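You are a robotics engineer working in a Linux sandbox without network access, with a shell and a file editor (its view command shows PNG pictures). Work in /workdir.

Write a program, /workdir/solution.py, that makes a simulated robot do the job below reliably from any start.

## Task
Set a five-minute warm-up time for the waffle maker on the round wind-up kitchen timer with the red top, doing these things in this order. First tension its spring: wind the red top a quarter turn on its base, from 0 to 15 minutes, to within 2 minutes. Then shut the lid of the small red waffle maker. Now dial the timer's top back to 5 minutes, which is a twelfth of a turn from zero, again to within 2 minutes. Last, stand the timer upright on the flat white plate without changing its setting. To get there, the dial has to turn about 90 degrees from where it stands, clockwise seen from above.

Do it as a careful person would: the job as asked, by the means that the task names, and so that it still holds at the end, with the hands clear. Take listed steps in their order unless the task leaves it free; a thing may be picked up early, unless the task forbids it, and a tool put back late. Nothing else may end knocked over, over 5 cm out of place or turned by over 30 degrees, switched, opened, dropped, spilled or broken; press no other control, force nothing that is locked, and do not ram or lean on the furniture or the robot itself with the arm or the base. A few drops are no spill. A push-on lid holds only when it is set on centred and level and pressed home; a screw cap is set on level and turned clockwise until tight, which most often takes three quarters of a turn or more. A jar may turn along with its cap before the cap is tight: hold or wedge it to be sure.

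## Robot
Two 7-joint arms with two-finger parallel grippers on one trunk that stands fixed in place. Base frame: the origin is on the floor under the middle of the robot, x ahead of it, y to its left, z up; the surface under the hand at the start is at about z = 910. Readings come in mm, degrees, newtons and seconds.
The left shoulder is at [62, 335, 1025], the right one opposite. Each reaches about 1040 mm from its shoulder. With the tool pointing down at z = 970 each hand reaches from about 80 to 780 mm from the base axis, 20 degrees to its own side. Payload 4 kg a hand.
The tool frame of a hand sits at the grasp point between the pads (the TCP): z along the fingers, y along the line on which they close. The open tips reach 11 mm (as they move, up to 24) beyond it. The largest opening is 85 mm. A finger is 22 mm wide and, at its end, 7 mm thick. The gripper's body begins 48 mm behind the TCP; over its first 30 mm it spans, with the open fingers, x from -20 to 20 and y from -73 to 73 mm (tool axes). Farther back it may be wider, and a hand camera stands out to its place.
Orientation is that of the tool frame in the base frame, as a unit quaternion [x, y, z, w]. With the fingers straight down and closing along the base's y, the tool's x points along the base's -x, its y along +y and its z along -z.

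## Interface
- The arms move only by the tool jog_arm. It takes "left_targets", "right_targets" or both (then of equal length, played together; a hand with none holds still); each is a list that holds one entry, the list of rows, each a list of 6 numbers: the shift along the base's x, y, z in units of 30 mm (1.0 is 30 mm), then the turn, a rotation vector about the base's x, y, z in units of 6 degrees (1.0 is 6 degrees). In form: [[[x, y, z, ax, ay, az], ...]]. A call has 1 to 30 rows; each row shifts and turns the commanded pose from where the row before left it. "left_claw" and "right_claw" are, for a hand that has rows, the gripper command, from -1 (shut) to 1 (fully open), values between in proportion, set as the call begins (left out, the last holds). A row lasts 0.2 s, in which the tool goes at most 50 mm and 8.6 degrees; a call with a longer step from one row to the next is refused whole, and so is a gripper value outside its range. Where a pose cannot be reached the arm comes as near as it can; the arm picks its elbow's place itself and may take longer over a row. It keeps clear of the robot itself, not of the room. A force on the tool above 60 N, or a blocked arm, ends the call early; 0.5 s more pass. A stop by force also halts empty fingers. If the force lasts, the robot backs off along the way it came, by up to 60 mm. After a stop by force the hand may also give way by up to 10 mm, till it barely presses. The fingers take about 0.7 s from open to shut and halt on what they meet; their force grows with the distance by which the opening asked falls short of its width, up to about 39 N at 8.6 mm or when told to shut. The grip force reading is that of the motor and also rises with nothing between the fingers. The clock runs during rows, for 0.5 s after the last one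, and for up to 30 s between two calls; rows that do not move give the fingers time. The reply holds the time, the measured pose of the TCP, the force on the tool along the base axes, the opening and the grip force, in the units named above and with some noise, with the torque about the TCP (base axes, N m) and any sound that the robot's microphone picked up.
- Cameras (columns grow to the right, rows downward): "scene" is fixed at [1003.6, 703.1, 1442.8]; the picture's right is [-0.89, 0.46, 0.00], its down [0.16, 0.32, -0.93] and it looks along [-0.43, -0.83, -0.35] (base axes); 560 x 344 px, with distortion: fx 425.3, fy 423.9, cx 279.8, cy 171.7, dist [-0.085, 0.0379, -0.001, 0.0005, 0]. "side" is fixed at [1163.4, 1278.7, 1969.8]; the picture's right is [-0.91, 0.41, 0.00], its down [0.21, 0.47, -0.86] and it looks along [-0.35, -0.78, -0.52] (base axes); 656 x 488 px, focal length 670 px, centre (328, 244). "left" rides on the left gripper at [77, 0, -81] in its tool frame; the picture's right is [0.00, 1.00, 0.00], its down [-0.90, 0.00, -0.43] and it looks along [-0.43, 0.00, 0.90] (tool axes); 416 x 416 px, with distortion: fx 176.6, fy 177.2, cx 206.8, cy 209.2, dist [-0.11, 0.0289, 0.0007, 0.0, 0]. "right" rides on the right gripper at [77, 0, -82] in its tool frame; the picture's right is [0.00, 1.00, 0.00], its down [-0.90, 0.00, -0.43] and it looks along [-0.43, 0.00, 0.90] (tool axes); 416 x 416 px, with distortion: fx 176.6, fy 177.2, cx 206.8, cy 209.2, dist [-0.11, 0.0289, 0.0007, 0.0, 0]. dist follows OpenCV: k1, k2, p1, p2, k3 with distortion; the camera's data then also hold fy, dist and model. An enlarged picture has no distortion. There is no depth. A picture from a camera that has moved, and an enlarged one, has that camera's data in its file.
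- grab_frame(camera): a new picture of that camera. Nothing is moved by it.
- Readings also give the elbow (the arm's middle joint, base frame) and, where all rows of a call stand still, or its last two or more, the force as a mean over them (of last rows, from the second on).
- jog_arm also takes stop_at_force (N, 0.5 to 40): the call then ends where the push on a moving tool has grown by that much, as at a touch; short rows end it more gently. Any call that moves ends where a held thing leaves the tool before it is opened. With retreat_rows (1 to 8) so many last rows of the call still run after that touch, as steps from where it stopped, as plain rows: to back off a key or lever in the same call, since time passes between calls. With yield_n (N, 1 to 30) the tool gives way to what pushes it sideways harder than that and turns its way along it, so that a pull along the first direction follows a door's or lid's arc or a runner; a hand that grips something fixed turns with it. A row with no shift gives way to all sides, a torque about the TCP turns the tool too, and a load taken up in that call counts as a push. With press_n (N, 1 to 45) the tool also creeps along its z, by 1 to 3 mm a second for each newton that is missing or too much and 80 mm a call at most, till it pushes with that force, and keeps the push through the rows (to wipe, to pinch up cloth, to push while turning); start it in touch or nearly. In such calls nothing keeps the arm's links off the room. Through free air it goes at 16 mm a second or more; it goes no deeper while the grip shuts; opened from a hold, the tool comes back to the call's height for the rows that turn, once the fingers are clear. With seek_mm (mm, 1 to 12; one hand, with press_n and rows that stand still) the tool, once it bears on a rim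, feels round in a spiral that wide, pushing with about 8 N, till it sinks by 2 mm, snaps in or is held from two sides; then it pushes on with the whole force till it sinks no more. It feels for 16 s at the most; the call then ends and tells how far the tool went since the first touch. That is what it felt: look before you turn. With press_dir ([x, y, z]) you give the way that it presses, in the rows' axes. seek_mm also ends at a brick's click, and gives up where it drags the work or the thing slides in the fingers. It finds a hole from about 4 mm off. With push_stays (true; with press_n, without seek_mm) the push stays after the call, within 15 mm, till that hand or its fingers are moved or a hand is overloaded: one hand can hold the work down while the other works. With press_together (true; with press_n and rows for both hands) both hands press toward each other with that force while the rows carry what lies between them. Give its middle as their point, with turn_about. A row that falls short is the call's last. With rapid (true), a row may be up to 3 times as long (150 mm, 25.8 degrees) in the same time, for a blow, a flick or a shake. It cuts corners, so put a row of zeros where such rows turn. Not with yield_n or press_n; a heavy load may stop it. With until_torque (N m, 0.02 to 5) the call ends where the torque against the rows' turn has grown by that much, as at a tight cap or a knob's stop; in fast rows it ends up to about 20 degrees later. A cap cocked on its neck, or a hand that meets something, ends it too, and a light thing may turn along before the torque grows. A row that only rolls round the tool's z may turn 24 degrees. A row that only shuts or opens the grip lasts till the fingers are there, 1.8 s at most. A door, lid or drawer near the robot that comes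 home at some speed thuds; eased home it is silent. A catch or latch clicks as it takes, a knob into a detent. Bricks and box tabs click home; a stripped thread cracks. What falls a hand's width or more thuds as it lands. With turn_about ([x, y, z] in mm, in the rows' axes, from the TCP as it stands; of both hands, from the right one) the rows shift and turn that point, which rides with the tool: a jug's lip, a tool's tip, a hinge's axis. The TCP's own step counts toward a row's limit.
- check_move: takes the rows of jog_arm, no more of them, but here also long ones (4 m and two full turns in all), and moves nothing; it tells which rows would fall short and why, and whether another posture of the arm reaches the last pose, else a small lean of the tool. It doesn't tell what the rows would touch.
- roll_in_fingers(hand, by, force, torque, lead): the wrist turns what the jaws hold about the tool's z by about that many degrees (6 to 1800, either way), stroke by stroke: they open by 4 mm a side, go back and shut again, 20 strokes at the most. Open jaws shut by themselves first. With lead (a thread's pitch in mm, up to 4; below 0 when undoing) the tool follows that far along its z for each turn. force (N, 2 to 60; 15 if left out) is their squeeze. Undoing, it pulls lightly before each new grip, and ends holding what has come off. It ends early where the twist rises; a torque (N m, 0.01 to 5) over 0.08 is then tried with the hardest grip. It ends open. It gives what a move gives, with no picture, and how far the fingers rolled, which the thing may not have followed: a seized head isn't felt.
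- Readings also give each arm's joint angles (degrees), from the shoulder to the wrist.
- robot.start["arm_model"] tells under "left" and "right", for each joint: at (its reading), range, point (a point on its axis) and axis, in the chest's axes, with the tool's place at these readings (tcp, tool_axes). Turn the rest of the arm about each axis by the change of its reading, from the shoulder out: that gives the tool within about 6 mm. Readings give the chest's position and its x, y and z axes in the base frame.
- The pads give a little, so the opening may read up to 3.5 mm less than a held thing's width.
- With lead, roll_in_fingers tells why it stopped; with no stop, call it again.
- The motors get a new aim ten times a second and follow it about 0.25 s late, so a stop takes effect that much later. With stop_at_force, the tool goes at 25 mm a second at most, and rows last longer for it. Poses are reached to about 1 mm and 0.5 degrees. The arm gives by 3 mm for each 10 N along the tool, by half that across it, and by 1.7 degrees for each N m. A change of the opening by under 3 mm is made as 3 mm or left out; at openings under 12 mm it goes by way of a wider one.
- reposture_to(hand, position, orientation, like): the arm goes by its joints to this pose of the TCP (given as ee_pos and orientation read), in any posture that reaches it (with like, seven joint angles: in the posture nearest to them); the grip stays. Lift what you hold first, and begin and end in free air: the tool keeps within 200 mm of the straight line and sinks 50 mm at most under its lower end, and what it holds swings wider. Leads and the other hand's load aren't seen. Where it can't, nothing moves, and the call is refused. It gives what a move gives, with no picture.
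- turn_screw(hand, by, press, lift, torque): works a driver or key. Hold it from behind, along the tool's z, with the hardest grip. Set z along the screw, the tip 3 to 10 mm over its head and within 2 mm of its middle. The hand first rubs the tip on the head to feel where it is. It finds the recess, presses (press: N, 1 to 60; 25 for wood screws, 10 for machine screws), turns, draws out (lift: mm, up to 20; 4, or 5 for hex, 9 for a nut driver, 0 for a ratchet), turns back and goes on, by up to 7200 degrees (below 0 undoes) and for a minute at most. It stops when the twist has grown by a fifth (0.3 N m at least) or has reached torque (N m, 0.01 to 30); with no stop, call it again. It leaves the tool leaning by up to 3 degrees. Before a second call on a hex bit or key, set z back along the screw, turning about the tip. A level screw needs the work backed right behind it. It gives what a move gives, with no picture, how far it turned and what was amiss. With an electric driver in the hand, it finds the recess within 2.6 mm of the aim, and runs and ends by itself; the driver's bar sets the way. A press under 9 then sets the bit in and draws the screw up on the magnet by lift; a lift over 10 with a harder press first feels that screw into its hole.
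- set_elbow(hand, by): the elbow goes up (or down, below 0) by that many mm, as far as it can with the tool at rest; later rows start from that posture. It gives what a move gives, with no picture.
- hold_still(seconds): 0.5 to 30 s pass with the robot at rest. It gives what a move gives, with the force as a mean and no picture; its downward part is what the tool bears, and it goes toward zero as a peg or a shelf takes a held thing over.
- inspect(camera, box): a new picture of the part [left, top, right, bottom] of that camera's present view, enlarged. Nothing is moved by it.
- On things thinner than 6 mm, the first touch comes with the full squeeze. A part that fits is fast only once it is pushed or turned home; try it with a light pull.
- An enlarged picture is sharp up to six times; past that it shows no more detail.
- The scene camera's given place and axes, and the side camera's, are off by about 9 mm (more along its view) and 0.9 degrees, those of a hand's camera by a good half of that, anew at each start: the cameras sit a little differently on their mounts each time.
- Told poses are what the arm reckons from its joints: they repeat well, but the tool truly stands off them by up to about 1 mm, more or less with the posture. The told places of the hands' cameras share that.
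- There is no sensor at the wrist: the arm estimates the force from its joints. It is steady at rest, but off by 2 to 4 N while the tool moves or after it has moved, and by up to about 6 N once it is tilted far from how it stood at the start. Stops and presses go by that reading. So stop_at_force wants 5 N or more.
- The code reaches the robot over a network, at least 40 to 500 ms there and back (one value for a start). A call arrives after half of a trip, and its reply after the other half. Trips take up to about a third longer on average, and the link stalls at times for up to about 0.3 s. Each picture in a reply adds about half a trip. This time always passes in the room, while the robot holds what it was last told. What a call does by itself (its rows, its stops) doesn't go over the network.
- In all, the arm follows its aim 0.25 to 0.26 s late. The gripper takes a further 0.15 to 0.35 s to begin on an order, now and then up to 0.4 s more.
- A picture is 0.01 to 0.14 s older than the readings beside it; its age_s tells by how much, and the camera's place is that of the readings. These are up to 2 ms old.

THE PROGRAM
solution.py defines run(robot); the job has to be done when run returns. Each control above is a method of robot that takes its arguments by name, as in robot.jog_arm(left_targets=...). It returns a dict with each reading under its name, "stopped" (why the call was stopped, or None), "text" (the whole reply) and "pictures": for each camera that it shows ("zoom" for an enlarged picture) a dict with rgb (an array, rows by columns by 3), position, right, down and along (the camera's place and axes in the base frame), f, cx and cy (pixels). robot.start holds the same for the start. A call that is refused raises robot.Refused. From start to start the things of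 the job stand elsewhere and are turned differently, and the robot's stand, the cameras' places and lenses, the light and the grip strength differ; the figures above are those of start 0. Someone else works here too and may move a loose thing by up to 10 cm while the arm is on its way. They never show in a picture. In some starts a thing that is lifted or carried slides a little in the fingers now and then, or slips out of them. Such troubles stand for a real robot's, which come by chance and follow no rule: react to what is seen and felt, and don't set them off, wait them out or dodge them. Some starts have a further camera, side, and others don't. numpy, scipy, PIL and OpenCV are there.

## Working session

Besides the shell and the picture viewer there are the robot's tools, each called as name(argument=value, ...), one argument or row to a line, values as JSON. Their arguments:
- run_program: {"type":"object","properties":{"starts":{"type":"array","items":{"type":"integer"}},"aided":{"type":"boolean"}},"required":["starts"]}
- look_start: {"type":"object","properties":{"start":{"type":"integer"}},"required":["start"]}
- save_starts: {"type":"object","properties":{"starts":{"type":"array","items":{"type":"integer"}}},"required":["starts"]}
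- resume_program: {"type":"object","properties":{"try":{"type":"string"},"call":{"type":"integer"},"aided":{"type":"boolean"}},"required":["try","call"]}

Start 0 reads:
t: 0.0
left_ee_pos: [356.1, 122.7, 1222.7]
left_orientation: [-0.002, 1.0, 0.0, -0.002]
left_wrist_force: [0.0, 0.0, 0.0]
left_moment: [0.0, 0.0, 0.0]
left_grip_width: 85.2
left_finger_force: 0.0
left_joint angles: [27.2, 8.8, -9.6, 64.5, 1.4, 107.1, 143.5]
left_elbow: [119.1, 305.9, 1441.1]
right_ee_pos: [319.6, -198.0, 1223.7]
right_orientation: [0.0, 1.0, 0.0, 0.001]
right_wrist_force: [0.0, 0.0, 0.0]
right_moment: [0.0, 0.0, 0.0]
right_grip_width: 85.2
right_finger_force: 0.1
right_joint angles: [110.7, -11.2, 67.3, 76.8, 10.9, 107.2, 139.5]
right_elbow: [95.0, -398.1, 1439.1]
chest position: [0.0, -0.1, 1024.9]
chest axes: [[1.0, -0.0002, 0.0], [0.0002, 1.0, 0.0], [0.0, 0.0, 1.0]]
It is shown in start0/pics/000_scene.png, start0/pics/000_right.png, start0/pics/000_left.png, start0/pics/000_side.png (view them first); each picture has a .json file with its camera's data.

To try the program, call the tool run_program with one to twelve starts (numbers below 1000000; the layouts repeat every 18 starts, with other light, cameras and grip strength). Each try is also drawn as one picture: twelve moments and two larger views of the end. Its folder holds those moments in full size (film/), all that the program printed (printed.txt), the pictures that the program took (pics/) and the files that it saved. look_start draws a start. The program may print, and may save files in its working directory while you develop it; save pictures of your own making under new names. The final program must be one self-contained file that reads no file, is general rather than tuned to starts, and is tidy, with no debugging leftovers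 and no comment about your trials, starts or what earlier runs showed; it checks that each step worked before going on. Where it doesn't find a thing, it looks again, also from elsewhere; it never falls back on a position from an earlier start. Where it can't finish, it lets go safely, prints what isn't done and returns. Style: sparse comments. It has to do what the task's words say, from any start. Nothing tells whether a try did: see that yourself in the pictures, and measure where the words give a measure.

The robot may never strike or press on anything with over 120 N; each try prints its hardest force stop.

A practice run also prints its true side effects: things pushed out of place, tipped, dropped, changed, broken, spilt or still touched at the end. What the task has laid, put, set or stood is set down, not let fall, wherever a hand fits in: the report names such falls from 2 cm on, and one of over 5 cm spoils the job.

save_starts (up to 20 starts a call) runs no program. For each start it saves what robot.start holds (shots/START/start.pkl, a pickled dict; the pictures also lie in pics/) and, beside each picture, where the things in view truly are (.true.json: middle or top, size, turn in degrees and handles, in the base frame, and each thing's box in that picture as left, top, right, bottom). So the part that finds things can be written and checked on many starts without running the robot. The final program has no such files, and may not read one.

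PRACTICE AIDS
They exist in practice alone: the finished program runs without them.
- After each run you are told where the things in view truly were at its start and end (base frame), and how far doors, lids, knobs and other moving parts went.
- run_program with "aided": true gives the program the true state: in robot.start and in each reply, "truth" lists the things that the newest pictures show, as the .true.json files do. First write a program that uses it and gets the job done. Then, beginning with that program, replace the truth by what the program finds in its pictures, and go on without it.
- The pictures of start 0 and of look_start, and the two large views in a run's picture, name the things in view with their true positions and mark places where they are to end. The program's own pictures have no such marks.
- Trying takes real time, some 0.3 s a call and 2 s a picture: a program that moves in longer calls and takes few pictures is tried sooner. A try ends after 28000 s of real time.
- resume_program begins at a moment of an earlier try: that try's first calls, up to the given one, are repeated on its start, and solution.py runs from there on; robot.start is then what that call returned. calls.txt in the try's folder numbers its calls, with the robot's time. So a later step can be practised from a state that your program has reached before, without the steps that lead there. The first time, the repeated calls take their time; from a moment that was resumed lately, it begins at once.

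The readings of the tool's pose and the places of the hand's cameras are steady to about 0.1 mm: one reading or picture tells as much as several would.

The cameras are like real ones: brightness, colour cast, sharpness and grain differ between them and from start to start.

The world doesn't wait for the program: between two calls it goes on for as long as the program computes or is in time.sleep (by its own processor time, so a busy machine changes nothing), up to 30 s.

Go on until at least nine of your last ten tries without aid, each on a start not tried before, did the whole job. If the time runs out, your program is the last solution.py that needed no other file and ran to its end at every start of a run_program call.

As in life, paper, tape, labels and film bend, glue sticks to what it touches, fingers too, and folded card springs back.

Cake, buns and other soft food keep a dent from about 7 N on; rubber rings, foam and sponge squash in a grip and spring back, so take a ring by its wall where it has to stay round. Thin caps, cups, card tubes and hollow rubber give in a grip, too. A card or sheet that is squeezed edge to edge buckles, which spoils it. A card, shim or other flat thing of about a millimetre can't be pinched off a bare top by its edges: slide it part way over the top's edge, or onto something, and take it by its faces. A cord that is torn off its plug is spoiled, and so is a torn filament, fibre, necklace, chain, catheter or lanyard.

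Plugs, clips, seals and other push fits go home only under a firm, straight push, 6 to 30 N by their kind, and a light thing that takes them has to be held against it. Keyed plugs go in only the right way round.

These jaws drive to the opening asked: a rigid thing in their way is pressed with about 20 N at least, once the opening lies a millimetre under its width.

```bash
cd /workdir; ls -laR . | head -50; for f in start0/pics/*.json; do echo $f; cat $f; echo; done; nproc; free -g; python3 -c "import cv2, scipy, numpy; print(cv2.__version__, scipy.__version__, numpy.__version__)"
```

```text
.:
total 16
drwxr-xr-x  4 agent agent 4096 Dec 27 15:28 .
drwxr-xr-x 22 root  root  4096 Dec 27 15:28 ..
drwxr-xr-x  2 agent agent 4096 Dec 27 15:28 pics
drwxr-xr-x  3 agent agent 4096 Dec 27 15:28 start0

./pics:
total 8
drwxr-xr-x 2 agent agent 4096 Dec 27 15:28 .
drwxr-xr-x 4 agent agent 4096 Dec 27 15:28 ..

./start0:
total 12
drwxr-xr-x 3 agent agent 4096 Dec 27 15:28 .
drwxr-xr-x 4 agent agent 4096 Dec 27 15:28 ..
drwxr-xr-x 2 agent agent 4096 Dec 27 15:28 pics

./start0/pics:
total 1284
drwxr-xr-x 2 agent agent   4096 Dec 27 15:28 .
drwxr-xr-x 3 agent agent   4096 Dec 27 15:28 ..
-rw-r--r-- 1 agent agent    266 Jan  1  1970 000_left.json
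-rw-r--r-- 1 agent agent 229708 Jan  1  1970 000_left.png
-rw-r--r-- 1 agent agent    268 Jan  1  1970 000_right.json
-rw-r--r-- 1 agent agent 252951 Jan  1  1970 000_right.png
-rw-r--r-- 1 agent agent    273 Jan  1  1970 000_scene.json
-rw-r--r-- 1 agent agent 321080 Jan  1  1970 000_scene.png
-rw-r--r-- 1 agent agent    197 Jan  1  1970 000_side.json
-rw-r--r-- 1 agent agent 476992 Jan  1  1970 000_side.png
start0/pics/000_left.json
{"position": [279.4, 122.6, 1304.0], "right": [-0.0025, 1.0, 0.0009], "down": [0.9041, 0.0018, 0.4274], "along": [0.4274, 0.0019, -0.9041], "f": 176.6, "cx": 206.8, "cy": 209.2, "fy": 177.2, "dist": [-0.11, 0.0289, 0.0007, 0.0, 0], "model": "radial", "age_s": 0.032}
start0/pics/000_right.json
{"position": [242.3, -197.4, 1304.7], "right": [0.0022, 1.0, 0.0007], "down": [0.9018, -0.0022, 0.4322], "along": [0.4322, -0.0002, -0.9018], "f": 176.6, "cx": 206.8, "cy": 209.2, "fy": 177.2, "dist": [-0.11, 0.0289, 0.0007, 0.0, 0], "model": "radial", "age_s": 0.035}
start0/pics/000_scene.json
{"position": [1003.6, 703.1, 1442.8], "right": [-0.8876, 0.4606, 0.0], "down": [0.1635, 0.3151, -0.9349], "along": [-0.4306, -0.8298, -0.355], "f": 425.3, "cx": 279.8, "cy": 171.7, "fy": 423.9, "dist": [-0.085, 0.0379, -0.001, 0.0005, 0], "model": "radial", "age_s": 0.047}
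start0/pics/000_side.json
{"position": [1163.4, 1278.7, 1969.8], "right": [-0.9127, 0.4086, 0.0], "down": [0.2107, 0.4707, -0.8568], "along": [-0.3501, -0.782, -0.5157], "f": 670.4, "cx": 328.0, "cy": 244.0, "age_s": 0.032}
2
               total        used        free      shared  buff/cache   available
Mem:               3           0           3           0           0           3
Swap:              0           0           0
4.12.0 1.16.1 2.3.5
```

View /workdir/start0/pics/000_scene.png

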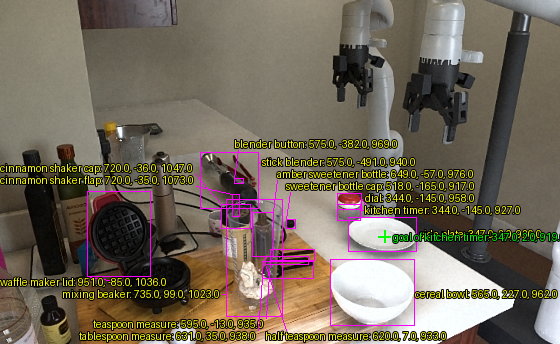

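View /workdir/start0/pics/000_right.png

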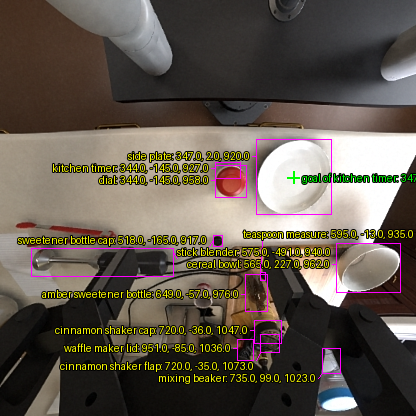

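View /workdir/start0/pics/000_left.png

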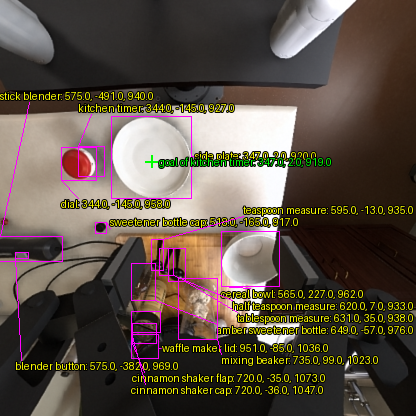

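View /workdir/start0/pics/000_side.png

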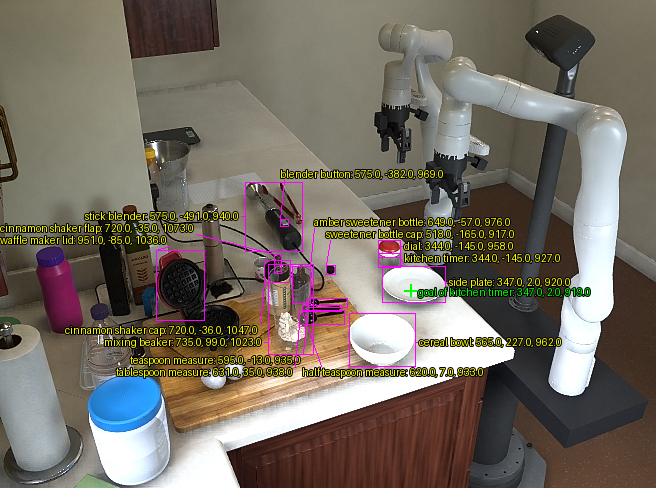

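save_starts(
  starts=[0,1,2,3,4,5,6,7,8,9,10,11,12,13,14,15,16,17],
)

```text
shots/0: start.pkl, pics/000_scene.true.json, pics/000_right.true.json, pics/000_left.true.json, pics/000_side.true.json
shots/1: start.pkl, pics/000_scene.true.json, pics/000_right.true.json, pics/000_left.true.json, pics/000_side.true.json
shots/2: start.pkl, pics/000_scene.true.json, pics/000_right.true.json, pics/000_left.true.json, pics/000_side.true.json
shots/3: start.pkl, pics/000_scene.true.json, pics/000_right.true.json, pics/000_left.true.json, pics/000_side.true.json
shots/4: start.pkl, pics/000_scene.true.json, pics/000_right.true.json, pics/000_left.true.json, pics/000_side.true.json
shots/5: start.pkl, pics/000_scene.true.json, pics/000_right.true.json, pics/000_left.true.json, pics/000_side.true.json
shots/6: start.pkl, pics/000_scene.true.json, pics/000_right.true.json, pics/000_left.true.json, pics/000_side.true.json
shots/7: start.pkl, pics/000_scene.true.json, pics/000_right.true.json, pics/000_left.true.json, pics/000_side.true.json
shots/8: start.pkl, pics/000_scene.true.json, pics/000_right.true.json, pics/000_left.true.json, pics/000_side.true.json
shots/9: start.pkl, pics/000_scene.true.json, pics/000_right.true.json, pics/000_left.true.json, pics/000_side.true.json
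shots/10: start.pkl, pics/000_scene.true.json, pics/000_right.true.json, pics/000_left.true.json, pics/000_side.true.json
shots/11: start.pkl, pics/000_scene.true.json, pics/000_right.true.json, pics/000_left.true.json, pics/000_side.true.json
shots/12: start.pkl, pics/000_scene.true.json, pics/000_right.true.json, pics/000_left.true.json, pics/000_side.true.json
shots/13: start.pkl, pics/000_scene.true.json, pics/000_right.true.json, pics/000_left.true.json, pics/000_side.true.json
shots/14: start.pkl, pics/000_scene.true.json, pics/000_right.true.json, pics/000_left.true.json, pics/000_side.true.json
shots/15: start.pkl, pics/000_scene.true.json, pics/000_right.true.json, pics/000_left.true.json, pics/000_side.true.json
shots/16: start.pkl, pics/000_scene.true.json, pics/000_right.true.json, pics/000_left.true.json, pics/000_side.true.json
shots/17: start.pkl, pics/000_scene.true.json, pics/000_right.true.json, pics/000_left.true.json, pics/000_side.true.json
```

```bash
cd /workdir; ls shots/0 shots/0/pics; python3 -c "
import pickle,pprint,json
s=pickle.load(open('shots/0/start.pkl','rb'))
for k,v in s.items():
    if k=='pictures':
        for c,p in v.items(): print(c,{a:(b.shape if hasattr(b,'shape') else b) for a,b in p.items()})
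    else: print(k,':',v)
"; cat shots/0/pics/000_side.true.json
```

```text
shots/0:
pics
start.pkl

shots/0/pics:
000_left.json
000_left.png
000_left.true.json
000_right.json
000_right.png
000_right.true.json
000_scene.json
000_scene.png
000_scene.true.json
000_side.json
000_side.png
000_side.true.json
stopped : None
text : t: 0.0
left_ee_pos: [356.1, 122.7, 1222.7]
left_orientation: [-0.002, 1.0, 0.0, -0.002]
left_wrist_force: [0.0, 0.0, 0.0]
left_moment: [0.0, 0.0, 0.0]
left_grip_width: 85.2
left_finger_force: 0.0
left_joint angles: [27.2, 8.8, -9.6, 64.5, 1.4, 107.1, 143.5]
left_elbow: [119.1, 305.9, 1441.1]
right_ee_pos: [319.6, -198.0, 1223.7]
right_orientation: [0.0, 1.0, 0.0, 0.001]
right_wrist_force: [0.0, 0.0, 0.0]
right_moment: [0.0, 0.0, 0.0]
right_grip_width: 85.2
right_finger_force: 0.1
right_joint angles: [110.7, -11.2, 67.3, 76.8, 10.9, 107.2, 139.5]
right_elbow: [95.0, -398.1, 1439.1]
chest position: [0.0, -0.1, 1024.9]
chest axes: [[1.0, -0.0002, 0.0], [0.0002, 1.0, 0.0], [0.0, 0.0, 1.0]]
t : 0.0
left_ee_pos : [356.1, 122.7, 1222.7]
left_orientation : [-0.002, 1.0, 0.0, -0.002]
left_wrist_force : [0.0, 0.0, 0.0]
left_moment : [0.0, 0.0, 0.0]
left_grip_width : 85.2
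left_finger_force : 0.0
left_joint angles : [27.2, 8.8, -9.6, 64.5, 1.4, 107.1, 143.5]
left_elbow : [119.1, 305.9, 1441.1]
right_ee_pos : [319.6, -198.0, 1223.7]
right_orientation : [0.0, 1.0, 0.0, 0.001]
right_wrist_force : [0.0, 0.0, 0.0]
right_moment : [0.0, 0.0, 0.0]
right_grip_width : 85.2
right_finger_force : 0.1
right_joint angles : [110.7, -11.2, 67.3, 76.8, 10.9, 107.2, 139.5]
right_elbow : [95.0, -398.1, 1439.1]
chest position : [0.0, -0.1, 1024.9]
chest axes : [[1.0, -0.0002, 0.0], [0.0002, 1.0, 0.0], [0.0, 0.0, 1.0]]
scene {'position': (3,), 'right': (3,), 'down': (3,), 'along': (3,), 'f': 425.3, 'cx': 279.8, 'cy': 171.7, 'fy': 423.9, 'dist': (5,), 'model': 'radial', 'age_s': 0.047, 'rgb': (344, 560, 3)}
right {'position': (3,), 'right': (3,), 'down': (3,), 'along': (3,), 'f': 176.6, 'cx': 206.8, 'cy': 209.2, 'fy': 177.2, 'dist': (5,), 'model': 'radial', 'age_s': 0.035, 'rgb': (416, 416, 3)}
left {'position': (3,), 'right': (3,), 'down': (3,), 'along': (3,), 'f': 176.6, 'cx': 206.8, 'cy': 209.2, 'fy': 177.2, 'dist': (5,), 'model': 'radial', 'age_s': 0.032, 'rgb': (416, 416, 3)}
side {'position': (3,), 'right': (3,), 'down': (3,), 'along': (3,), 'f': 670.4, 'cx': 328.0, 'cy': 244.0, 'age_s': 0.032, 'rgb': (488, 656, 3)}
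arm_model : {'left': {'at': [27.23, 8.76, -9.56, 64.46, 1.41, 107.07, 143.5], 'range': [[-175.0, 175.0], [-126.0, 126.0], [-175.0, 175.0], [2.0, 145.0], [-175.0, 175.0], [-117.0, 117.0], [-175.0, 175.0]], 'point': [[60.0, 330.0, -128.4], [62.5, 334.8, 0.0], [93.9, 325.8, 207.9], [118.6, 306.0, 416.0], [275.6, 183.0, 476.7], [357.3, 122.9, 507.5], [356.6, 122.8, 340.0]], 'axis': [[0.0, 0.0, -1.0], [0.4576, 0.8892, 0.0], [0.1355, -0.0697, 0.9883], [0.5972, 0.8017, -0.0253], [0.7717, -0.5657, 0.2905], [0.5916, 0.8062, -0.0017], [-0.0036, 0.0005, -1.0]], 'slides': [False, False, False, False, False, False, False], 'tcp': [356.1, 122.9, 198.0], 'tool_axes': [[-1.0, -0.004, 0.0036], [-0.004, 1.0, 0.0005], [-0.0036, 0.0005, -1.0]]}, 'right': {'at': [110.66, -11.19, 67.31, 76.77, 10.86, 107.2, 139.51], 'range': [[-175.0, 175.0], [-126.0, 126.0], [-175.0, 175.0], [2.0, 145.0], [-175.0, 175.0], [-117.0, 117.0], [-175.0, 175.0]], 'point': [[60.0, -330.0, -128.4], [65.0, -328.1, 0.0], [85.4, -364.0, 206.4], [95.5, -397.7, 413.9], [242.5, -264.0, 477.0], [319.3, -198.2, 508.5], [319.5, -198.0, 341.1]], 'axis': [[0.0, 0.0, 1.0], [-0.9357, -0.3527, 0.0], [-0.0684, 0.1815, -0.981], [-0.6802, 0.7109, 0.179], [-0.7261, -0.6199, -0.2974], [-0.6491, 0.7607, -0.0009], [-0.0019, -0.0004, 1.0]], 'slides': [False, False, False, False, False, False, False], 'tcp': [319.7, -197.9, 199.0], 'tool_axes': [[-1.0, 0.0004, -0.0019], [0.0004, 1.0, 0.0004], [0.0019, 0.0004, -1.0]]}}
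{"time_s": 0.0, "things": [{"name": "dial", "centre": [344.0, -145.0, 958.0], "moves": "turns", "axis": [0.0, 0.0, -1.0], "pivot": [344.0, -145.0, 949.0], "now": 0.0, "shut_open": [0.0, 355.0], "box": [378, 240, 400, 257]}, {"name": "waffle maker lid", "centre": [951.0, -85.0, 1036.0], "handles": [[965.0, -112.0, 1110.0]], "moves": "turns", "axis": [0.89, 0.45, 0.0], "pivot": [932.0, -48.0, 985.0], "now": 114.0, "shut_open": [0.0, 114.0], "box": [156, 250, 204, 320]}, {"name": "kitchen timer", "centre": [344.0, -145.0, 927.0], "size": [62.0, 62.0, 34.0], "yaw": 117.0, "tilt": 0, "foot_top_z": [910.0, 944.0], "box": [378, 253, 400, 267]}, {"name": "side plate", "centre": [347.0, 2.0, 920.0], "size": [170.0, 167.0, 20.0], "yaw": -89.0, "tilt": 0, "foot_top_z": [910.0, 930.0], "box": [382, 266, 445, 302]}, {"name": "cereal bowl", "centre": [565.0, 227.0, 962.0], "size": [150.0, 148.0, 68.0], "yaw": -90.0, "tilt": 0, "foot_top_z": [928.0, 996.0], "box": [349, 313, 415, 366]}, {"name": "sweetener bottle cap", "centre": [518.0, -165.0, 917.0], "size": [24.0, 24.0, 14.0], "yaw": -90.0, "tilt": 0, "foot_top_z": [910.0, 924.0], "box": [326, 265, 335, 274]}, {"name": "blender button", "centre": [575.0, -382.0, 969.0], "moves": "slides", "axis": [0.0, 0.0, -1.0], "now": -0.0, "shut_open": [0.0, 3.0], "box": [280, 219, 288, 226]}, {"name": "teaspoon measure", "centre": [595.0, -13.0, 935.0], "size": [105.0, 31.0, 14.0], "yaw": 166.0, "tilt": 179, "foot_top_z": [927.0, 943.0], "box": [307, 298, 347, 307]}, {"name": "half teaspoon measure", "centre": [620.0, 7.0, 933.0], "size": [98.0, 25.0, 11.0], "yaw": 160.0, "tilt": 179, "foot_top_z": [927.0, 940.0], "box": [302, 305, 341, 311]}, {"name": "tablespoon measure", "centre": [631.0, 35.0, 938.0], "size": [118.0, 44.0, 19.0], "yaw": 173.0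, "tilt": 180, "foot_top_z": [928.0, 947.0], "box": [299, 310, 344, 324]}, {"name": "cinnamon shaker flap", "centre": [720.0, -35.0, 1073.0], "handles": [[719.0, -35.0, 1092.0]], "moves": "turns", "axis": [0.57, 0.82, 0.0], "pivot": [720.0, -36.0, 1059.0], "now": 88.0, "shut_open": [0.0, 110.0], "box": [274, 254, 281, 273]}, {"name": "amber sweetener bottle", "centre": [649.0, -57.0, 976.0], "size": [47.0, 46.0, 96.0], "yaw": -90.0, "tilt": 0, "foot_top_z": [928.0, 1024.0], "box": [292, 266, 310, 303]}, {"name": "cinnamon shaker cap", "centre": [720.0, -36.0, 1047.0], "size": [62.0, 62.0, 24.0], "yaw": -124.0, "tilt": 0, "foot_top_z": [1034.0, 1059.0], "box": [264, 260, 290, 282]}, {"name": "stick blender", "centre": [575.0, -491.0, 940.0], "size": [61.0, 61.0, 368.0], "yaw": -90.0, "tilt": 90, "foot_top_z": [910.0, 971.0], "box": [245, 182, 302, 251]}, {"name": "mixing beaker", "centre": [735.0, 99.0, 1023.0], "size": [108.0, 100.0, 190.0], "yaw": 84.0, "tilt": 0, "foot_top_z": [928.0, 1118.0], "box": [268, 264, 313, 354]}]}
```

```bash
cd /workdir; cat > truth.py <<'E'
import json,glob,pickle,sys
def truth(s):
    d={}
    for f in glob.glob(f'shots/{s}/pics/*.true.json'):
        for t in json.load(open(f))['things']:
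            d[t['name']]=t
    return d
def start(s): return pickle.load(open(f'shots/{s}/start.pkl','rb'))
if __name__=='__main__':
  for s in range(18):
    d=truth(s); st=start(s)
    print(s,list(st['pictures']),'L',st['left_ee_pos'],'R',st['right_ee_pos'], st['chest position'])
    for n in ['kitchen timer','dial','side plate','waffle maker lid','mixing beaker','cinnamon shaker cap','amber sweetener bottle','cereal bowl','sweetener bottle cap']:
        if n in d:
            t=d[n]; print('   ',n,{k:v for k,v in t.items() if k in('centre','yaw','handles','axis','pivot','now','foot_top_z')})
E
python3 truth.py
```

```text
0 ['scene', 'right', 'left', 'side'] L [356.1, 122.7, 1222.7] R [319.6, -198.0, 1223.7] [0.0, -0.1, 1024.9]
    kitchen timer {'centre': [344.0, -145.0, 927.0], 'yaw': 117.0, 'foot_top_z': [910.0, 944.0]}
    dial {'centre': [344.0, -145.0, 958.0], 'axis': [0.0, 0.0, -1.0], 'pivot': [344.0, -145.0, 949.0], 'now': 0.0}
    side plate {'centre': [347.0, 2.0, 920.0], 'yaw': -89.0, 'foot_top_z': [910.0, 930.0]}
    waffle maker lid {'centre': [951.0, -85.0, 1036.0], 'handles': [[965.0, -112.0, 1110.0]], 'axis': [0.89, 0.45, 0.0], 'pivot': [932.0, -48.0, 985.0], 'now': 114.0}
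    mixing beaker {'centre': [735.0, 99.0, 1023.0], 'yaw': 84.0, 'foot_top_z': [928.0, 1118.0]}
    cinnamon shaker cap {'centre': [720.0, -36.0, 1047.0], 'yaw': -124.0, 'foot_top_z': [1034.0, 1059.0]}
    amber sweetener bottle {'centre': [649.0, -57.0, 976.0], 'yaw': -90.0, 'foot_top_z': [928.0, 1024.0]}
    cereal bowl {'centre': [565.0, 227.0, 962.0], 'yaw': -90.0, 'foot_top_z': [928.0, 996.0]}
    sweetener bottle cap {'centre': [518.0, -165.0, 917.0], 'yaw': -90.0, 'foot_top_z': [910.0, 924.0]}
1 ['scene', 'right', 'left', 'side'] L [363.0, 98.3, 1223.0] R [321.8, -193.7, 1252.1] [0.1, 0.1, 1024.8]
    kitchen timer {'centre': [278.0, -292.0, 927.0], 'yaw': 112.0, 'foot_top_z': [910.0, 944.0]}
    dial {'centre': [278.0, -292.0, 958.0], 'axis': [0.0, 0.0, -1.0], 'pivot': [278.0, -292.0, 949.0], 'now': 0.0}
    side plate {'centre': [294.0, 204.0, 920.0], 'yaw': -115.0, 'foot_top_z': [910.0, 930.0]}
    waffle maker lid {'centre': [901.0, -85.0, 1036.0], 'handles': [[915.0, -112.0, 1110.0]], 'axis': [0.89, 0.45, 0.0], 'pivot': [882.0, -48.0, 985.0], 'now': 114.0}
    mixing beaker {'centre': [685.0, 99.0, 1023.0], 'yaw': 84.0, 'foot_top_z': [928.0, 1118.0]}
    cinnamon shaker cap {'centre': [670.0, -36.0, 1047.0], 'yaw': -124.0, 'foot_top_z': [1034.0, 1059.0]}
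    amber sweetener bottle {'centre': [599.0, -56.0, 976.0], 'yaw': -90.0, 'foot_top_z': [928.0, 1024.0]}
    cereal bowl {'centre': [514.0, 227.0, 962.0], 'yaw': -90.0, 'foot_top_z': [928.0, 996.0]}
    sweetener bottle cap {'centre': [468.0, -165.0, 917.0], 'yaw': -90.0, 'foot_top_z': [910.0, 924.0]}
2 ['scene', 'right', 'left', 'side'] L [366.5, 85.7, 1223.1] R [343.8, -152.9, 1223.7] [0.2, -0.0, 1024.7]
    kitchen timer {'centre': [341.0, -233.0, 927.0], 'yaw': 23.0, 'foot_top_z': [910.0, 944.0]}
    dial {'centre': [341.0, -233.0, 958.0], 'axis': [0.0, 0.0, -1.0], 'pivot': [341.0, -233.0, 949.0], 'now': 0.0}
    side plate {'centre': [289.0, 184.0, 920.0], 'yaw': -3.0, 'foot_top_z': [910.0, 930.0]}
    waffle maker lid {'centre': [901.0, -85.0, 1036.0], 'handles': [[915.0, -112.0, 1110.0]], 'axis': [0.89, 0.45, 0.0], 'pivot': [882.0, -48.0, 985.0], 'now': 114.0}
    mixing beaker {'centre': [685.0, 99.0, 1023.0], 'yaw': 84.0, 'foot_top_z': [928.0, 1118.0]}
    cinnamon shaker cap {'centre': [670.0, -36.0, 1047.0], 'yaw': -124.0, 'foot_top_z': [1034.0, 1059.0]}
    amber sweetener bottle {'centre': [599.0, -57.0, 976.0], 'yaw': -90.0, 'foot_top_z': [928.0, 1024.0]}
    cereal bowl {'centre': [515.0, 227.0, 962.0], 'yaw': -90.0, 'foot_top_z': [928.0, 996.0]}
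    sweetener bottle cap {'centre': [468.0, -165.0, 917.0], 'yaw': -90.0, 'foot_top_z': [910.0, 924.0]}
3 ['scene', 'right', 'left', 'side'] L [350.7, 135.8, 1223.5] R [322.3, -194.6, 1223.2] [0.1, 0.1, 1024.7]
    kitchen timer {'centre': [424.0, -306.0, 927.0], 'yaw': -94.0, 'foot_top_z': [910.0, 944.0]}
    dial {'centre': [424.0, -306.0, 958.0], 'axis': [0.0, 0.0, -1.0], 'pivot': [424.0, -306.0, 949.0], 'now': 0.0}
    side plate {'centre': [349.0, 19.0, 920.0], 'yaw': 28.0, 'foot_top_z': [910.0, 930.0]}
    waffle maker lid {'centre': [951.0, -35.0, 1036.0], 'handles': [[965.0, -62.0, 1110.0]], 'axis': [0.89, 0.45, 0.0], 'pivot': [932.0, 2.0, 985.0], 'now': 114.0}
    mixing beaker {'centre': [735.0, 149.0, 1023.0], 'yaw': 84.0, 'foot_top_z': [928.0, 1118.0]}
    cinnamon shaker cap {'centre': [721.0, 14.0, 1047.0], 'yaw': -124.0, 'foot_top_z': [1034.0, 1059.0]}
    amber sweetener bottle {'centre': [649.0, -7.0, 976.0], 'yaw': -90.0, 'foot_top_z': [928.0, 1024.0]}
    cereal bowl {'centre': [565.0, 277.0, 962.0], 'yaw': -90.0, 'foot_top_z': [928.0, 996.0]}
    sweetener bottle cap {'centre': [518.0, -115.0, 917.0], 'yaw': -90.0, 'foot_top_z': [910.0, 924.0]}
4 ['scene', 'right', 'left', 'side'] L [363.9, 98.4, 1223.5] R [332.9, -175.1, 1224.1] [0.3, 0.1, 1024.9]
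    kitchen timer {'centre': [426.0, -249.0, 927.0], 'yaw': -136.0, 'foot_top_z': [910.0, 944.0]}
    dial {'centre': [426.0, -249.0, 958.0], 'axis': [0.0, 0.0, -1.0], 'pivot': [426.0, -249.0, 949.0], 'now': 0.0}
    side plate {'centre': [336.0, 32.0, 920.0], 'yaw': 160.0, 'foot_top_z': [910.0, 930.0]}
    waffle maker lid {'centre': [901.0, -85.0, 1036.0], 'handles': [[915.0, -112.0, 1110.0]], 'axis': [0.89, 0.45, 0.0], 'pivot': [882.0, -48.0, 985.0], 'now': 114.0}
    mixing beaker {'centre': [685.0, 99.0, 1023.0], 'yaw': 84.0, 'foot_top_z': [928.0, 1118.0]}
    cinnamon shaker cap {'centre': [670.0, -36.0, 1047.0], 'yaw': -124.0, 'foot_top_z': [1034.0, 1059.0]}
    amber sweetener bottle {'centre': [599.0, -57.0, 976.0], 'yaw': -90.0, 'foot_top_z': [928.0, 1024.0]}
    cereal bowl {'centre': [515.0, 227.0, 962.0], 'yaw': -90.0, 'foot_top_z': [928.0, 996.0]}
    sweetener bottle cap {'centre': [468.0, -165.0, 917.0], 'yaw': -90.0, 'foot_top_z': [910.0, 924.0]}
5 ['scene', 'right', 'left', 'side'] L [372.1, 55.1, 1223.7] R [303.4, -222.9, 1223.5] [-0.2, 0.0, 1024.8]
    kitchen timer {'centre': [390.0, -253.0, 927.0], 'yaw': 175.0, 'foot_top_z': [910.0, 944.0]}
    dial {'centre': [390.0, -253.0, 958.0], 'axis': [0.0, 0.0, -1.0], 'pivot': [390.0, -253.0, 949.0], 'now': 0.0}
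    side plate {'centre': [364.0, -41.0, 920.0], 'yaw': -170.0, 'foot_top_z': [910.0, 930.0]}
    waffle maker lid {'centre': [901.0, -135.0, 1036.0], 'handles': [[915.0, -162.0, 1110.0]], 'axis': [0.89, 0.45, 0.0], 'pivot': [882.0, -98.0, 985.0], 'now': 114.0}
    mixing beaker {'centre': [685.0, 49.0, 1023.0], 'yaw': 84.0, 'foot_top_z': [928.0, 1118.0]}
    cinnamon shaker cap {'centre': [670.0, -86.0, 1047.0], 'yaw': -124.0, 'foot_top_z': [1034.0, 1059.0]}
    amber sweetener bottle {'centre': [599.0, -106.0, 976.0], 'yaw': -90.0, 'foot_top_z': [928.0, 1024.0]}
    cereal bowl {'centre': [514.0, 177.0, 962.0], 'yaw': -90.0, 'foot_top_z': [928.0, 996.0]}
    sweetener bottle cap {'centre': [468.0, -215.0, 917.0], 'yaw': -90.0, 'foot_top_z': [910.0, 924.0]}
6 ['scene', 'right', 'left', 'side'] L [373.4, 45.3, 1223.7] R [335.9, -313.7, 1223.6] [-0.1, 0.1, 1024.8]
    kitchen timer {'centre': [352.0, -401.0, 927.0], 'yaw': -113.0, 'foot_top_z': [910.0, 944.0]}
    dial {'centre': [352.0, -401.0, 958.0], 'axis': [0.0, 0.0, -1.0], 'pivot': [352.0, -401.0, 949.0], 'now': 0.0}
    side plate {'centre': [292.0, -147.0, 920.0], 'yaw': 122.0, 'foot_top_z': [910.0, 930.0]}
    waffle maker lid {'centre': [901.0, -135.0, 1036.0], 'handles': [[915.0, -162.0, 1110.0]], 'axis': [0.89, 0.45, 0.0], 'pivot': [882.0, -98.0, 985.0], 'now': 114.0}
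    mixing beaker {'centre': [685.0, 49.0, 1023.0], 'yaw': 84.0, 'foot_top_z': [928.0, 1118.0]}
    cinnamon shaker cap {'centre': [670.0, -86.0, 1047.0], 'yaw': -124.0, 'foot_top_z': [1034.0, 1059.0]}
    amber sweetener bottle {'centre': [599.0, -107.0, 976.0], 'yaw': -90.0, 'foot_top_z': [928.0, 1024.0]}
    cereal bowl {'centre': [515.0, 177.0, 962.0], 'yaw': -90.0, 'foot_top_z': [928.0, 996.0]}
    sweetener bottle cap {'centre': [468.0, -215.0, 917.0], 'yaw': -90.0, 'foot_top_z': [910.0, 924.0]}
7 ['scene', 'right', 'left', 'side'] L [353.4, 128.4, 1223.4] R [340.8, -158.5, 1223.4] [-0.0, -0.0, 1024.8]
    kitchen timer {'centre': [438.0, -252.0, 927.0], 'yaw': -133.0, 'foot_top_z': [910.0, 944.0]}
    dial {'centre': [438.0, -252.0, 958.0], 'axis': [0.0, 0.0, -1.0], 'pivot': [438.0, -252.0, 949.0], 'now': 0.0}
    side plate {'centre': [325.0, 97.0, 920.0], 'yaw': 12.0, 'foot_top_z': [910.0, 930.0]}
    waffle maker lid {'centre': [901.0, -85.0, 1036.0], 'handles': [[915.0, -112.0, 1110.0]], 'axis': [0.89, 0.45, 0.0], 'pivot': [882.0, -48.0, 985.0], 'now': 114.0}
    mixing beaker {'centre': [685.0, 99.0, 1023.0], 'yaw': 84.0, 'foot_top_z': [928.0, 1118.0]}
    cinnamon shaker cap {'centre': [670.0, -36.0, 1047.0], 'yaw': -124.0, 'foot_top_z': [1034.0, 1059.0]}
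    amber sweetener bottle {'centre': [599.0, -57.0, 976.0], 'yaw': -90.0, 'foot_top_z': [928.0, 1024.0]}
    cereal bowl {'centre': [515.0, 227.0, 962.0], 'yaw': -90.0, 'foot_top_z': [928.0, 996.0]}
    sweetener bottle cap {'centre': [468.0, -165.0, 917.0], 'yaw': -90.0, 'foot_top_z': [910.0, 924.0]}
8 ['scene', 'right', 'left', 'side'] L [345.1, 150.2, 1223.5] R [347.8, -143.5, 1223.6] [0.0, -0.1, 1025.1]
    kitchen timer {'centre': [280.0, -181.0, 927.0], 'yaw': 52.0, 'foot_top_z': [910.0, 944.0]}
    dial {'centre': [280.0, -181.0, 958.0], 'axis': [0.0, 0.0, -1.0], 'pivot': [280.0, -181.0, 949.0], 'now': 0.0}
    side plate {'centre': [358.0, 61.0, 920.0], 'yaw': 96.0, 'foot_top_z': [910.0, 930.0]}
    waffle maker lid {'centre': [901.0, -35.0, 1036.0], 'handles': [[915.0, -62.0, 1110.0]], 'axis': [0.89, 0.45, 0.0], 'pivot': [882.0, 2.0, 985.0], 'now': 114.0}
    mixing beaker {'centre': [685.0, 149.0, 1023.0], 'yaw': 84.0, 'foot_top_z': [928.0, 1118.0]}
    cinnamon shaker cap {'centre': [671.0, 14.0, 1047.0], 'yaw': -124.0, 'foot_top_z': [1034.0, 1059.0]}
    amber sweetener bottle {'centre': [599.0, -7.0, 976.0], 'yaw': -90.0, 'foot_top_z': [928.0, 1024.0]}
    cereal bowl {'centre': [515.0, 277.0, 962.0], 'yaw': -90.0, 'foot_top_z': [928.0, 996.0]}
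    sweetener bottle cap {'centre': [468.0, -115.0, 917.0], 'yaw': -90.0, 'foot_top_z': [910.0, 924.0]}
9 ['scene', 'right', 'left', 'side'] L [366.6, 85.0, 1223.4] R [329.9, -181.9, 1248.8] [0.2, -0.1, 1024.7]
    kitchen timer {'centre': [341.0, -377.0, 927.0], 'yaw': -11.0, 'foot_top_z': [910.0, 944.0]}
    dial {'centre': [341.0, -377.0, 958.0], 'axis': [0.0, 0.0, -1.0], 'pivot': [341.0, -377.0, 949.0], 'now': 0.0}
    side plate {'centre': [285.0, 198.0, 920.0], 'yaw': -89.0, 'foot_top_z': [910.0, 930.0]}
    waffle maker lid {'centre': [901.0, -85.0, 1036.0], 'handles': [[915.0, -112.0, 1110.0]], 'axis': [0.89, 0.45, 0.0], 'pivot': [882.0, -48.0, 985.0], 'now': 114.0}
    mixing beaker {'centre': [685.0, 99.0, 1023.0], 'yaw': 84.0, 'foot_top_z': [928.0, 1118.0]}
    cinnamon shaker cap {'centre': [670.0, -36.0, 1047.0], 'yaw': -124.0, 'foot_top_z': [1034.0, 1059.0]}
    amber sweetener bottle {'centre': [599.0, -57.0, 976.0], 'yaw': -90.0, 'foot_top_z': [928.0, 1024.0]}
    cereal bowl {'centre': [515.0, 227.0, 962.0], 'yaw': -90.0, 'foot_top_z': [928.0, 996.0]}
    sweetener bottle cap {'centre': [468.0, -165.0, 917.0], 'yaw': -90.0, 'foot_top_z': [910.0, 924.0]}
10 ['scene', 'right', 'left', 'side'] L [340.0, 160.5, 1223.6] R [341.6, -156.6, 1247.3] [0.2, 0.0, 1024.7]
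    kitchen timer {'centre': [415.0, -26.0, 927.0], 'yaw': 67.0, 'foot_top_z': [910.0, 944.0]}
    dial {'centre': [415.0, -26.0, 958.0], 'axis': [0.0, 0.0, -1.0], 'pivot': [415.0, -26.0, 949.0], 'now': 0.0}
    side plate {'centre': [305.0, 166.0, 920.0], 'yaw': 116.0, 'foot_top_z': [910.0, 930.0]}
    waffle maker lid {'centre': [901.0, -85.0, 1036.0], 'handles': [[915.0, -112.0, 1110.0]], 'axis': [0.89, 0.45, 0.0], 'pivot': [882.0, -48.0, 985.0], 'now': 114.0}
    mixing beaker {'centre': [685.0, 99.0, 1023.0], 'yaw': 84.0, 'foot_top_z': [928.0, 1118.0]}
    cinnamon shaker cap {'centre': [670.0, -36.0, 1047.0], 'yaw': -124.0, 'foot_top_z': [1034.0, 1059.0]}
    amber sweetener bottle {'centre': [599.0, -57.0, 976.0], 'yaw': -90.0, 'foot_top_z': [928.0, 1024.0]}
    cereal bowl {'centre': [515.0, 227.0, 962.0], 'yaw': -90.0, 'foot_top_z': [928.0, 996.0]}
    sweetener bottle cap {'centre': [468.0, -165.0, 917.0], 'yaw': -90.0, 'foot_top_z': [910.0, 924.0]}
11 ['scene', 'right', 'left', 'side'] L [369.8, 65.4, 1223.6] R [325.1, -189.2, 1223.6] [0.0, 0.1, 1024.8]
    kitchen timer {'centre': [322.0, -208.0, 927.0], 'yaw': 110.0, 'foot_top_z': [910.0, 944.0]}
    dial {'centre': [322.0, -208.0, 958.0], 'axis': [0.0, 0.0, -1.0], 'pivot': [322.0, -208.0, 949.0], 'now': 0.0}
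    side plate {'centre': [343.0, -65.0, 920.0], 'yaw': -94.0, 'foot_top_z': [910.0, 930.0]}
    waffle maker lid {'centre': [901.0, -135.0, 1036.0], 'handles': [[915.0, -162.0, 1110.0]], 'axis': [0.89, 0.45, 0.0], 'pivot': [882.0, -98.0, 985.0], 'now': 114.0}
    mixing beaker {'centre': [685.0, 49.0, 1023.0], 'yaw': 84.0, 'foot_top_z': [928.0, 1118.0]}
    cinnamon shaker cap {'centre': [670.0, -86.0, 1047.0], 'yaw': -124.0, 'foot_top_z': [1034.0, 1059.0]}
    amber sweetener bottle {'centre': [599.0, -107.0, 976.0], 'yaw': -90.0, 'foot_top_z': [928.0, 1024.0]}
    cereal bowl {'centre': [515.0, 177.0, 962.0], 'yaw': -90.0, 'foot_top_z': [928.0, 996.0]}
    sweetener bottle cap {'centre': [468.0, -215.0, 917.0], 'yaw': -90.0, 'foot_top_z': [910.0, 924.0]}
12 ['scene', 'right', 'left', 'side'] L [349.3, 140.0, 1223.4] R [340.5, -159.3, 1223.3] [0.1, 0.0, 1025.0]
    kitchen timer {'centre': [426.0, -231.0, 927.0], 'yaw': 103.0, 'foot_top_z': [910.0, 944.0]}
    dial {'centre': [426.0, -231.0, 958.0], 'axis': [0.0, 0.0, -1.0], 'pivot': [426.0, -231.0, 949.0], 'now': 0.0}
    side plate {'centre': [355.0, 193.0, 920.0], 'yaw': 47.0, 'foot_top_z': [910.0, 930.0]}
    waffle maker lid {'centre': [951.0, -85.0, 1036.0], 'handles': [[965.0, -112.0, 1110.0]], 'axis': [0.89, 0.45, 0.0], 'pivot': [932.0, -48.0, 985.0], 'now': 114.0}
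    mixing beaker {'centre': [735.0, 99.0, 1023.0], 'yaw': 84.0, 'foot_top_z': [928.0, 1118.0]}
    cinnamon shaker cap {'centre': [720.0, -36.0, 1047.0], 'yaw': -124.0, 'foot_top_z': [1034.0, 1059.0]}
    amber sweetener bottle {'centre': [649.0, -57.0, 976.0], 'yaw': -90.0, 'foot_top_z': [928.0, 1024.0]}
    cereal bowl {'centre': [565.0, 227.0, 962.0], 'yaw': -90.0, 'foot_top_z': [928.0, 996.0]}
    sweetener bottle cap {'centre': [518.0, -165.0, 917.0], 'yaw': -90.0, 'foot_top_z': [910.0, 924.0]}
13 ['scene', 'right', 'left', 'side'] L [348.9, 140.8, 1223.4] R [335.1, -170.8, 1223.7] [0.1, -0.0, 1024.8]
    kitchen timer {'centre': [369.0, -281.0, 927.0], 'yaw': -130.0, 'foot_top_z': [910.0, 944.0]}
    dial {'centre': [369.0, -281.0, 958.0], 'axis': [0.0, 0.0, -1.0], 'pivot': [369.0, -281.0, 949.0], 'now': 0.0}
    side plate {'centre': [279.0, 100.0, 920.0], 'yaw': -39.0, 'foot_top_z': [910.0, 930.0]}
    waffle maker lid {'centre': [901.0, -35.0, 1036.0], 'handles': [[915.0, -62.0, 1110.0]], 'axis': [0.89, 0.45, 0.0], 'pivot': [882.0, 2.0, 985.0], 'now': 114.0}
    mixing beaker {'centre': [685.0, 149.0, 1023.0], 'yaw': 84.0, 'foot_top_z': [928.0, 1118.0]}
    cinnamon shaker cap {'centre': [671.0, 14.0, 1047.0], 'yaw': -124.0, 'foot_top_z': [1034.0, 1059.0]}
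    amber sweetener bottle {'centre': [599.0, -7.0, 976.0], 'yaw': -90.0, 'foot_top_z': [928.0, 1024.0]}
    cereal bowl {'centre': [515.0, 277.0, 962.0], 'yaw': -90.0, 'foot_top_z': [928.0, 996.0]}
    sweetener bottle cap {'centre': [468.0, -115.0, 917.0], 'yaw': -90.0, 'foot_top_z': [910.0, 924.0]}
14 ['scene', 'right', 'left', 'side'] L [372.1, 57.4, 1250.8] R [320.2, -197.6, 1223.8] [0.0, -0.1, 1024.8]
    kitchen timer {'centre': [383.0, -334.0, 927.0], 'yaw': -39.0, 'foot_top_z': [910.0, 944.0]}
    dial {'centre': [383.0, -334.0, 958.0], 'axis': [0.0, 0.0, -1.0], 'pivot': [383.0, -334.0, 949.0], 'now': 0.0}
    side plate {'centre': [257.0, 10.0, 920.0], 'yaw': 88.0, 'foot_top_z': [910.0, 930.0]}
    waffle maker lid {'centre': [901.0, -85.0, 1036.0], 'handles': [[915.0, -112.0, 1110.0]], 'axis': [0.89, 0.45, 0.0], 'pivot': [882.0, -48.0, 985.0], 'now': 114.0}
    mixing beaker {'centre': [685.0, 99.0, 1023.0], 'yaw': 84.0, 'foot_top_z': [928.0, 1118.0]}
    cinnamon shaker cap {'centre': [670.0, -36.0, 1047.0], 'yaw': -124.0, 'foot_top_z': [1034.0, 1059.0]}
    amber sweetener bottle {'centre': [599.0, -57.0, 976.0], 'yaw': -90.0, 'foot_top_z': [928.0, 1024.0]}
    cereal bowl {'centre': [515.0, 227.0, 962.0], 'yaw': -90.0, 'foot_top_z': [928.0, 996.0]}
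    sweetener bottle cap {'centre': [468.0, -165.0, 917.0], 'yaw': -90.0, 'foot_top_z': [910.0, 924.0]}
15 ['scene', 'right', 'left', 'side'] L [364.1, 95.7, 1222.7] R [306.3, -218.1, 1223.4] [0.2, -0.1, 1024.8]
    kitchen timer {'centre': [488.0, -312.0, 927.0], 'yaw': 151.0, 'foot_top_z': [910.0, 944.0]}
    dial {'centre': [488.0, -312.0, 958.0], 'axis': [0.0, 0.0, -1.0], 'pivot': [488.0, -312.0, 949.0], 'now': 0.0}
    side plate {'centre': [364.0, -86.0, 920.0], 'yaw': 160.0, 'foot_top_z': [910.0, 930.0]}
    waffle maker lid {'centre': [951.0, -85.0, 1036.0], 'handles': [[965.0, -112.0, 1110.0]], 'axis': [0.89, 0.45, 0.0], 'pivot': [932.0, -48.0, 985.0], 'now': 114.0}
    mixing beaker {'centre': [735.0, 99.0, 1023.0], 'yaw': 84.0, 'foot_top_z': [928.0, 1118.0]}
    cinnamon shaker cap {'centre': [720.0, -36.0, 1047.0], 'yaw': -124.0, 'foot_top_z': [1034.0, 1059.0]}
    amber sweetener bottle {'centre': [649.0, -56.0, 976.0], 'yaw': -90.0, 'foot_top_z': [928.0, 1024.0]}
    cereal bowl {'centre': [564.0, 227.0, 962.0], 'yaw': -90.0, 'foot_top_z': [928.0, 996.0]}
    sweetener bottle cap {'centre': [518.0, -165.0, 917.0], 'yaw': -90.0, 'foot_top_z': [910.0, 924.0]}
16 ['scene', 'right', 'left', 'side'] L [350.3, 137.7, 1224.2] R [331.4, -177.7, 1223.4] [0.2, 0.1, 1025.0]
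    kitchen timer {'centre': [264.0, -132.0, 927.0], 'yaw': 97.0, 'foot_top_z': [910.0, 944.0]}
    dial {'centre': [264.0, -132.0, 958.0], 'axis': [0.0, 0.0, -1.0], 'pivot': [264.0, -132.0, 949.0], 'now': 0.0}
    side plate {'centre': [282.0, 99.0, 920.0], 'yaw': -14.0, 'foot_top_z': [910.0, 930.0]}
    waffle maker lid {'centre': [901.0, -85.0, 1036.0], 'handles': [[915.0, -112.0, 1110.0]], 'axis': [0.89, 0.45, 0.0], 'pivot': [882.0, -48.0, 985.0], 'now': 114.0}
    mixing beaker {'centre': [685.0, 99.0, 1023.0], 'yaw': 84.0, 'foot_top_z': [928.0, 1118.0]}
    cinnamon shaker cap {'centre': [670.0, -36.0, 1047.0], 'yaw': -124.0, 'foot_top_z': [1034.0, 1059.0]}
    amber sweetener bottle {'centre': [599.0, -57.0, 976.0], 'yaw': -90.0, 'foot_top_z': [928.0, 1024.0]}
    cereal bowl {'centre': [515.0, 227.0, 962.0], 'yaw': -90.0, 'foot_top_z': [928.0, 996.0]}
    sweetener bottle cap {'centre': [468.0, -165.0, 917.0], 'yaw': -90.0, 'foot_top_z': [910.0, 924.0]}
17 ['scene', 'right', 'left', 'side'] L [363.3, 97.3, 1254.7] R [346.2, -147.4, 1223.6] [-0.1, 0.0, 1024.8]
    kitchen timer {'centre': [319.0, -240.0, 927.0], 'yaw': 179.0, 'foot_top_z': [910.0, 944.0]}
    dial {'centre': [319.0, -240.0, 958.0], 'axis': [0.0, 0.0, -1.0], 'pivot': [319.0, -240.0, 949.0], 'now': 0.0}
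    side plate {'centre': [271.0, 206.0, 920.0], 'yaw': 78.0, 'foot_top_z': [910.0, 930.0]}
    waffle maker lid {'centre': [901.0, -85.0, 1036.0], 'handles': [[915.0, -112.0, 1110.0]], 'axis': [0.89, 0.45, 0.0], 'pivot': [882.0, -48.0, 985.0], 'now': 114.0}
    mixing beaker {'centre': [685.0, 99.0, 1023.0], 'yaw': 84.0, 'foot_top_z': [928.0, 1118.0]}
    cinnamon shaker cap {'centre': [670.0, -36.0, 1047.0], 'yaw': -124.0, 'foot_top_z': [1034.0, 1059.0]}
    amber sweetener bottle {'centre': [599.0, -57.0, 976.0], 'yaw': -90.0, 'foot_top_z': [928.0, 1024.0]}
    cereal bowl {'centre': [515.0, 227.0, 962.0], 'yaw': -90.0, 'foot_top_z': [928.0, 996.0]}
    sweetener bottle cap {'centre': [468.0, -165.0, 917.0], 'yaw': -90.0, 'foot_top_z': [910.0, 924.0]}
```

```bash
cd /workdir; python3 -c "
from truth import *
import numpy as np
from PIL import Image
for cam,n,cols in (('scene',18,3),('left',18,5),('right',18,5)):
    ims=[start(s)['pictures'][cam]['rgb'] for s in range(n)]
    while len(ims)%cols: ims.append(ims[0]*0)
    Image.fromarray(np.vstack([np.hstack(ims[i:i+cols]) for i in range(0,len(ims),cols)])).save(f'/tmp/all_{cam}.png')
"
```

```text
(no output)
```

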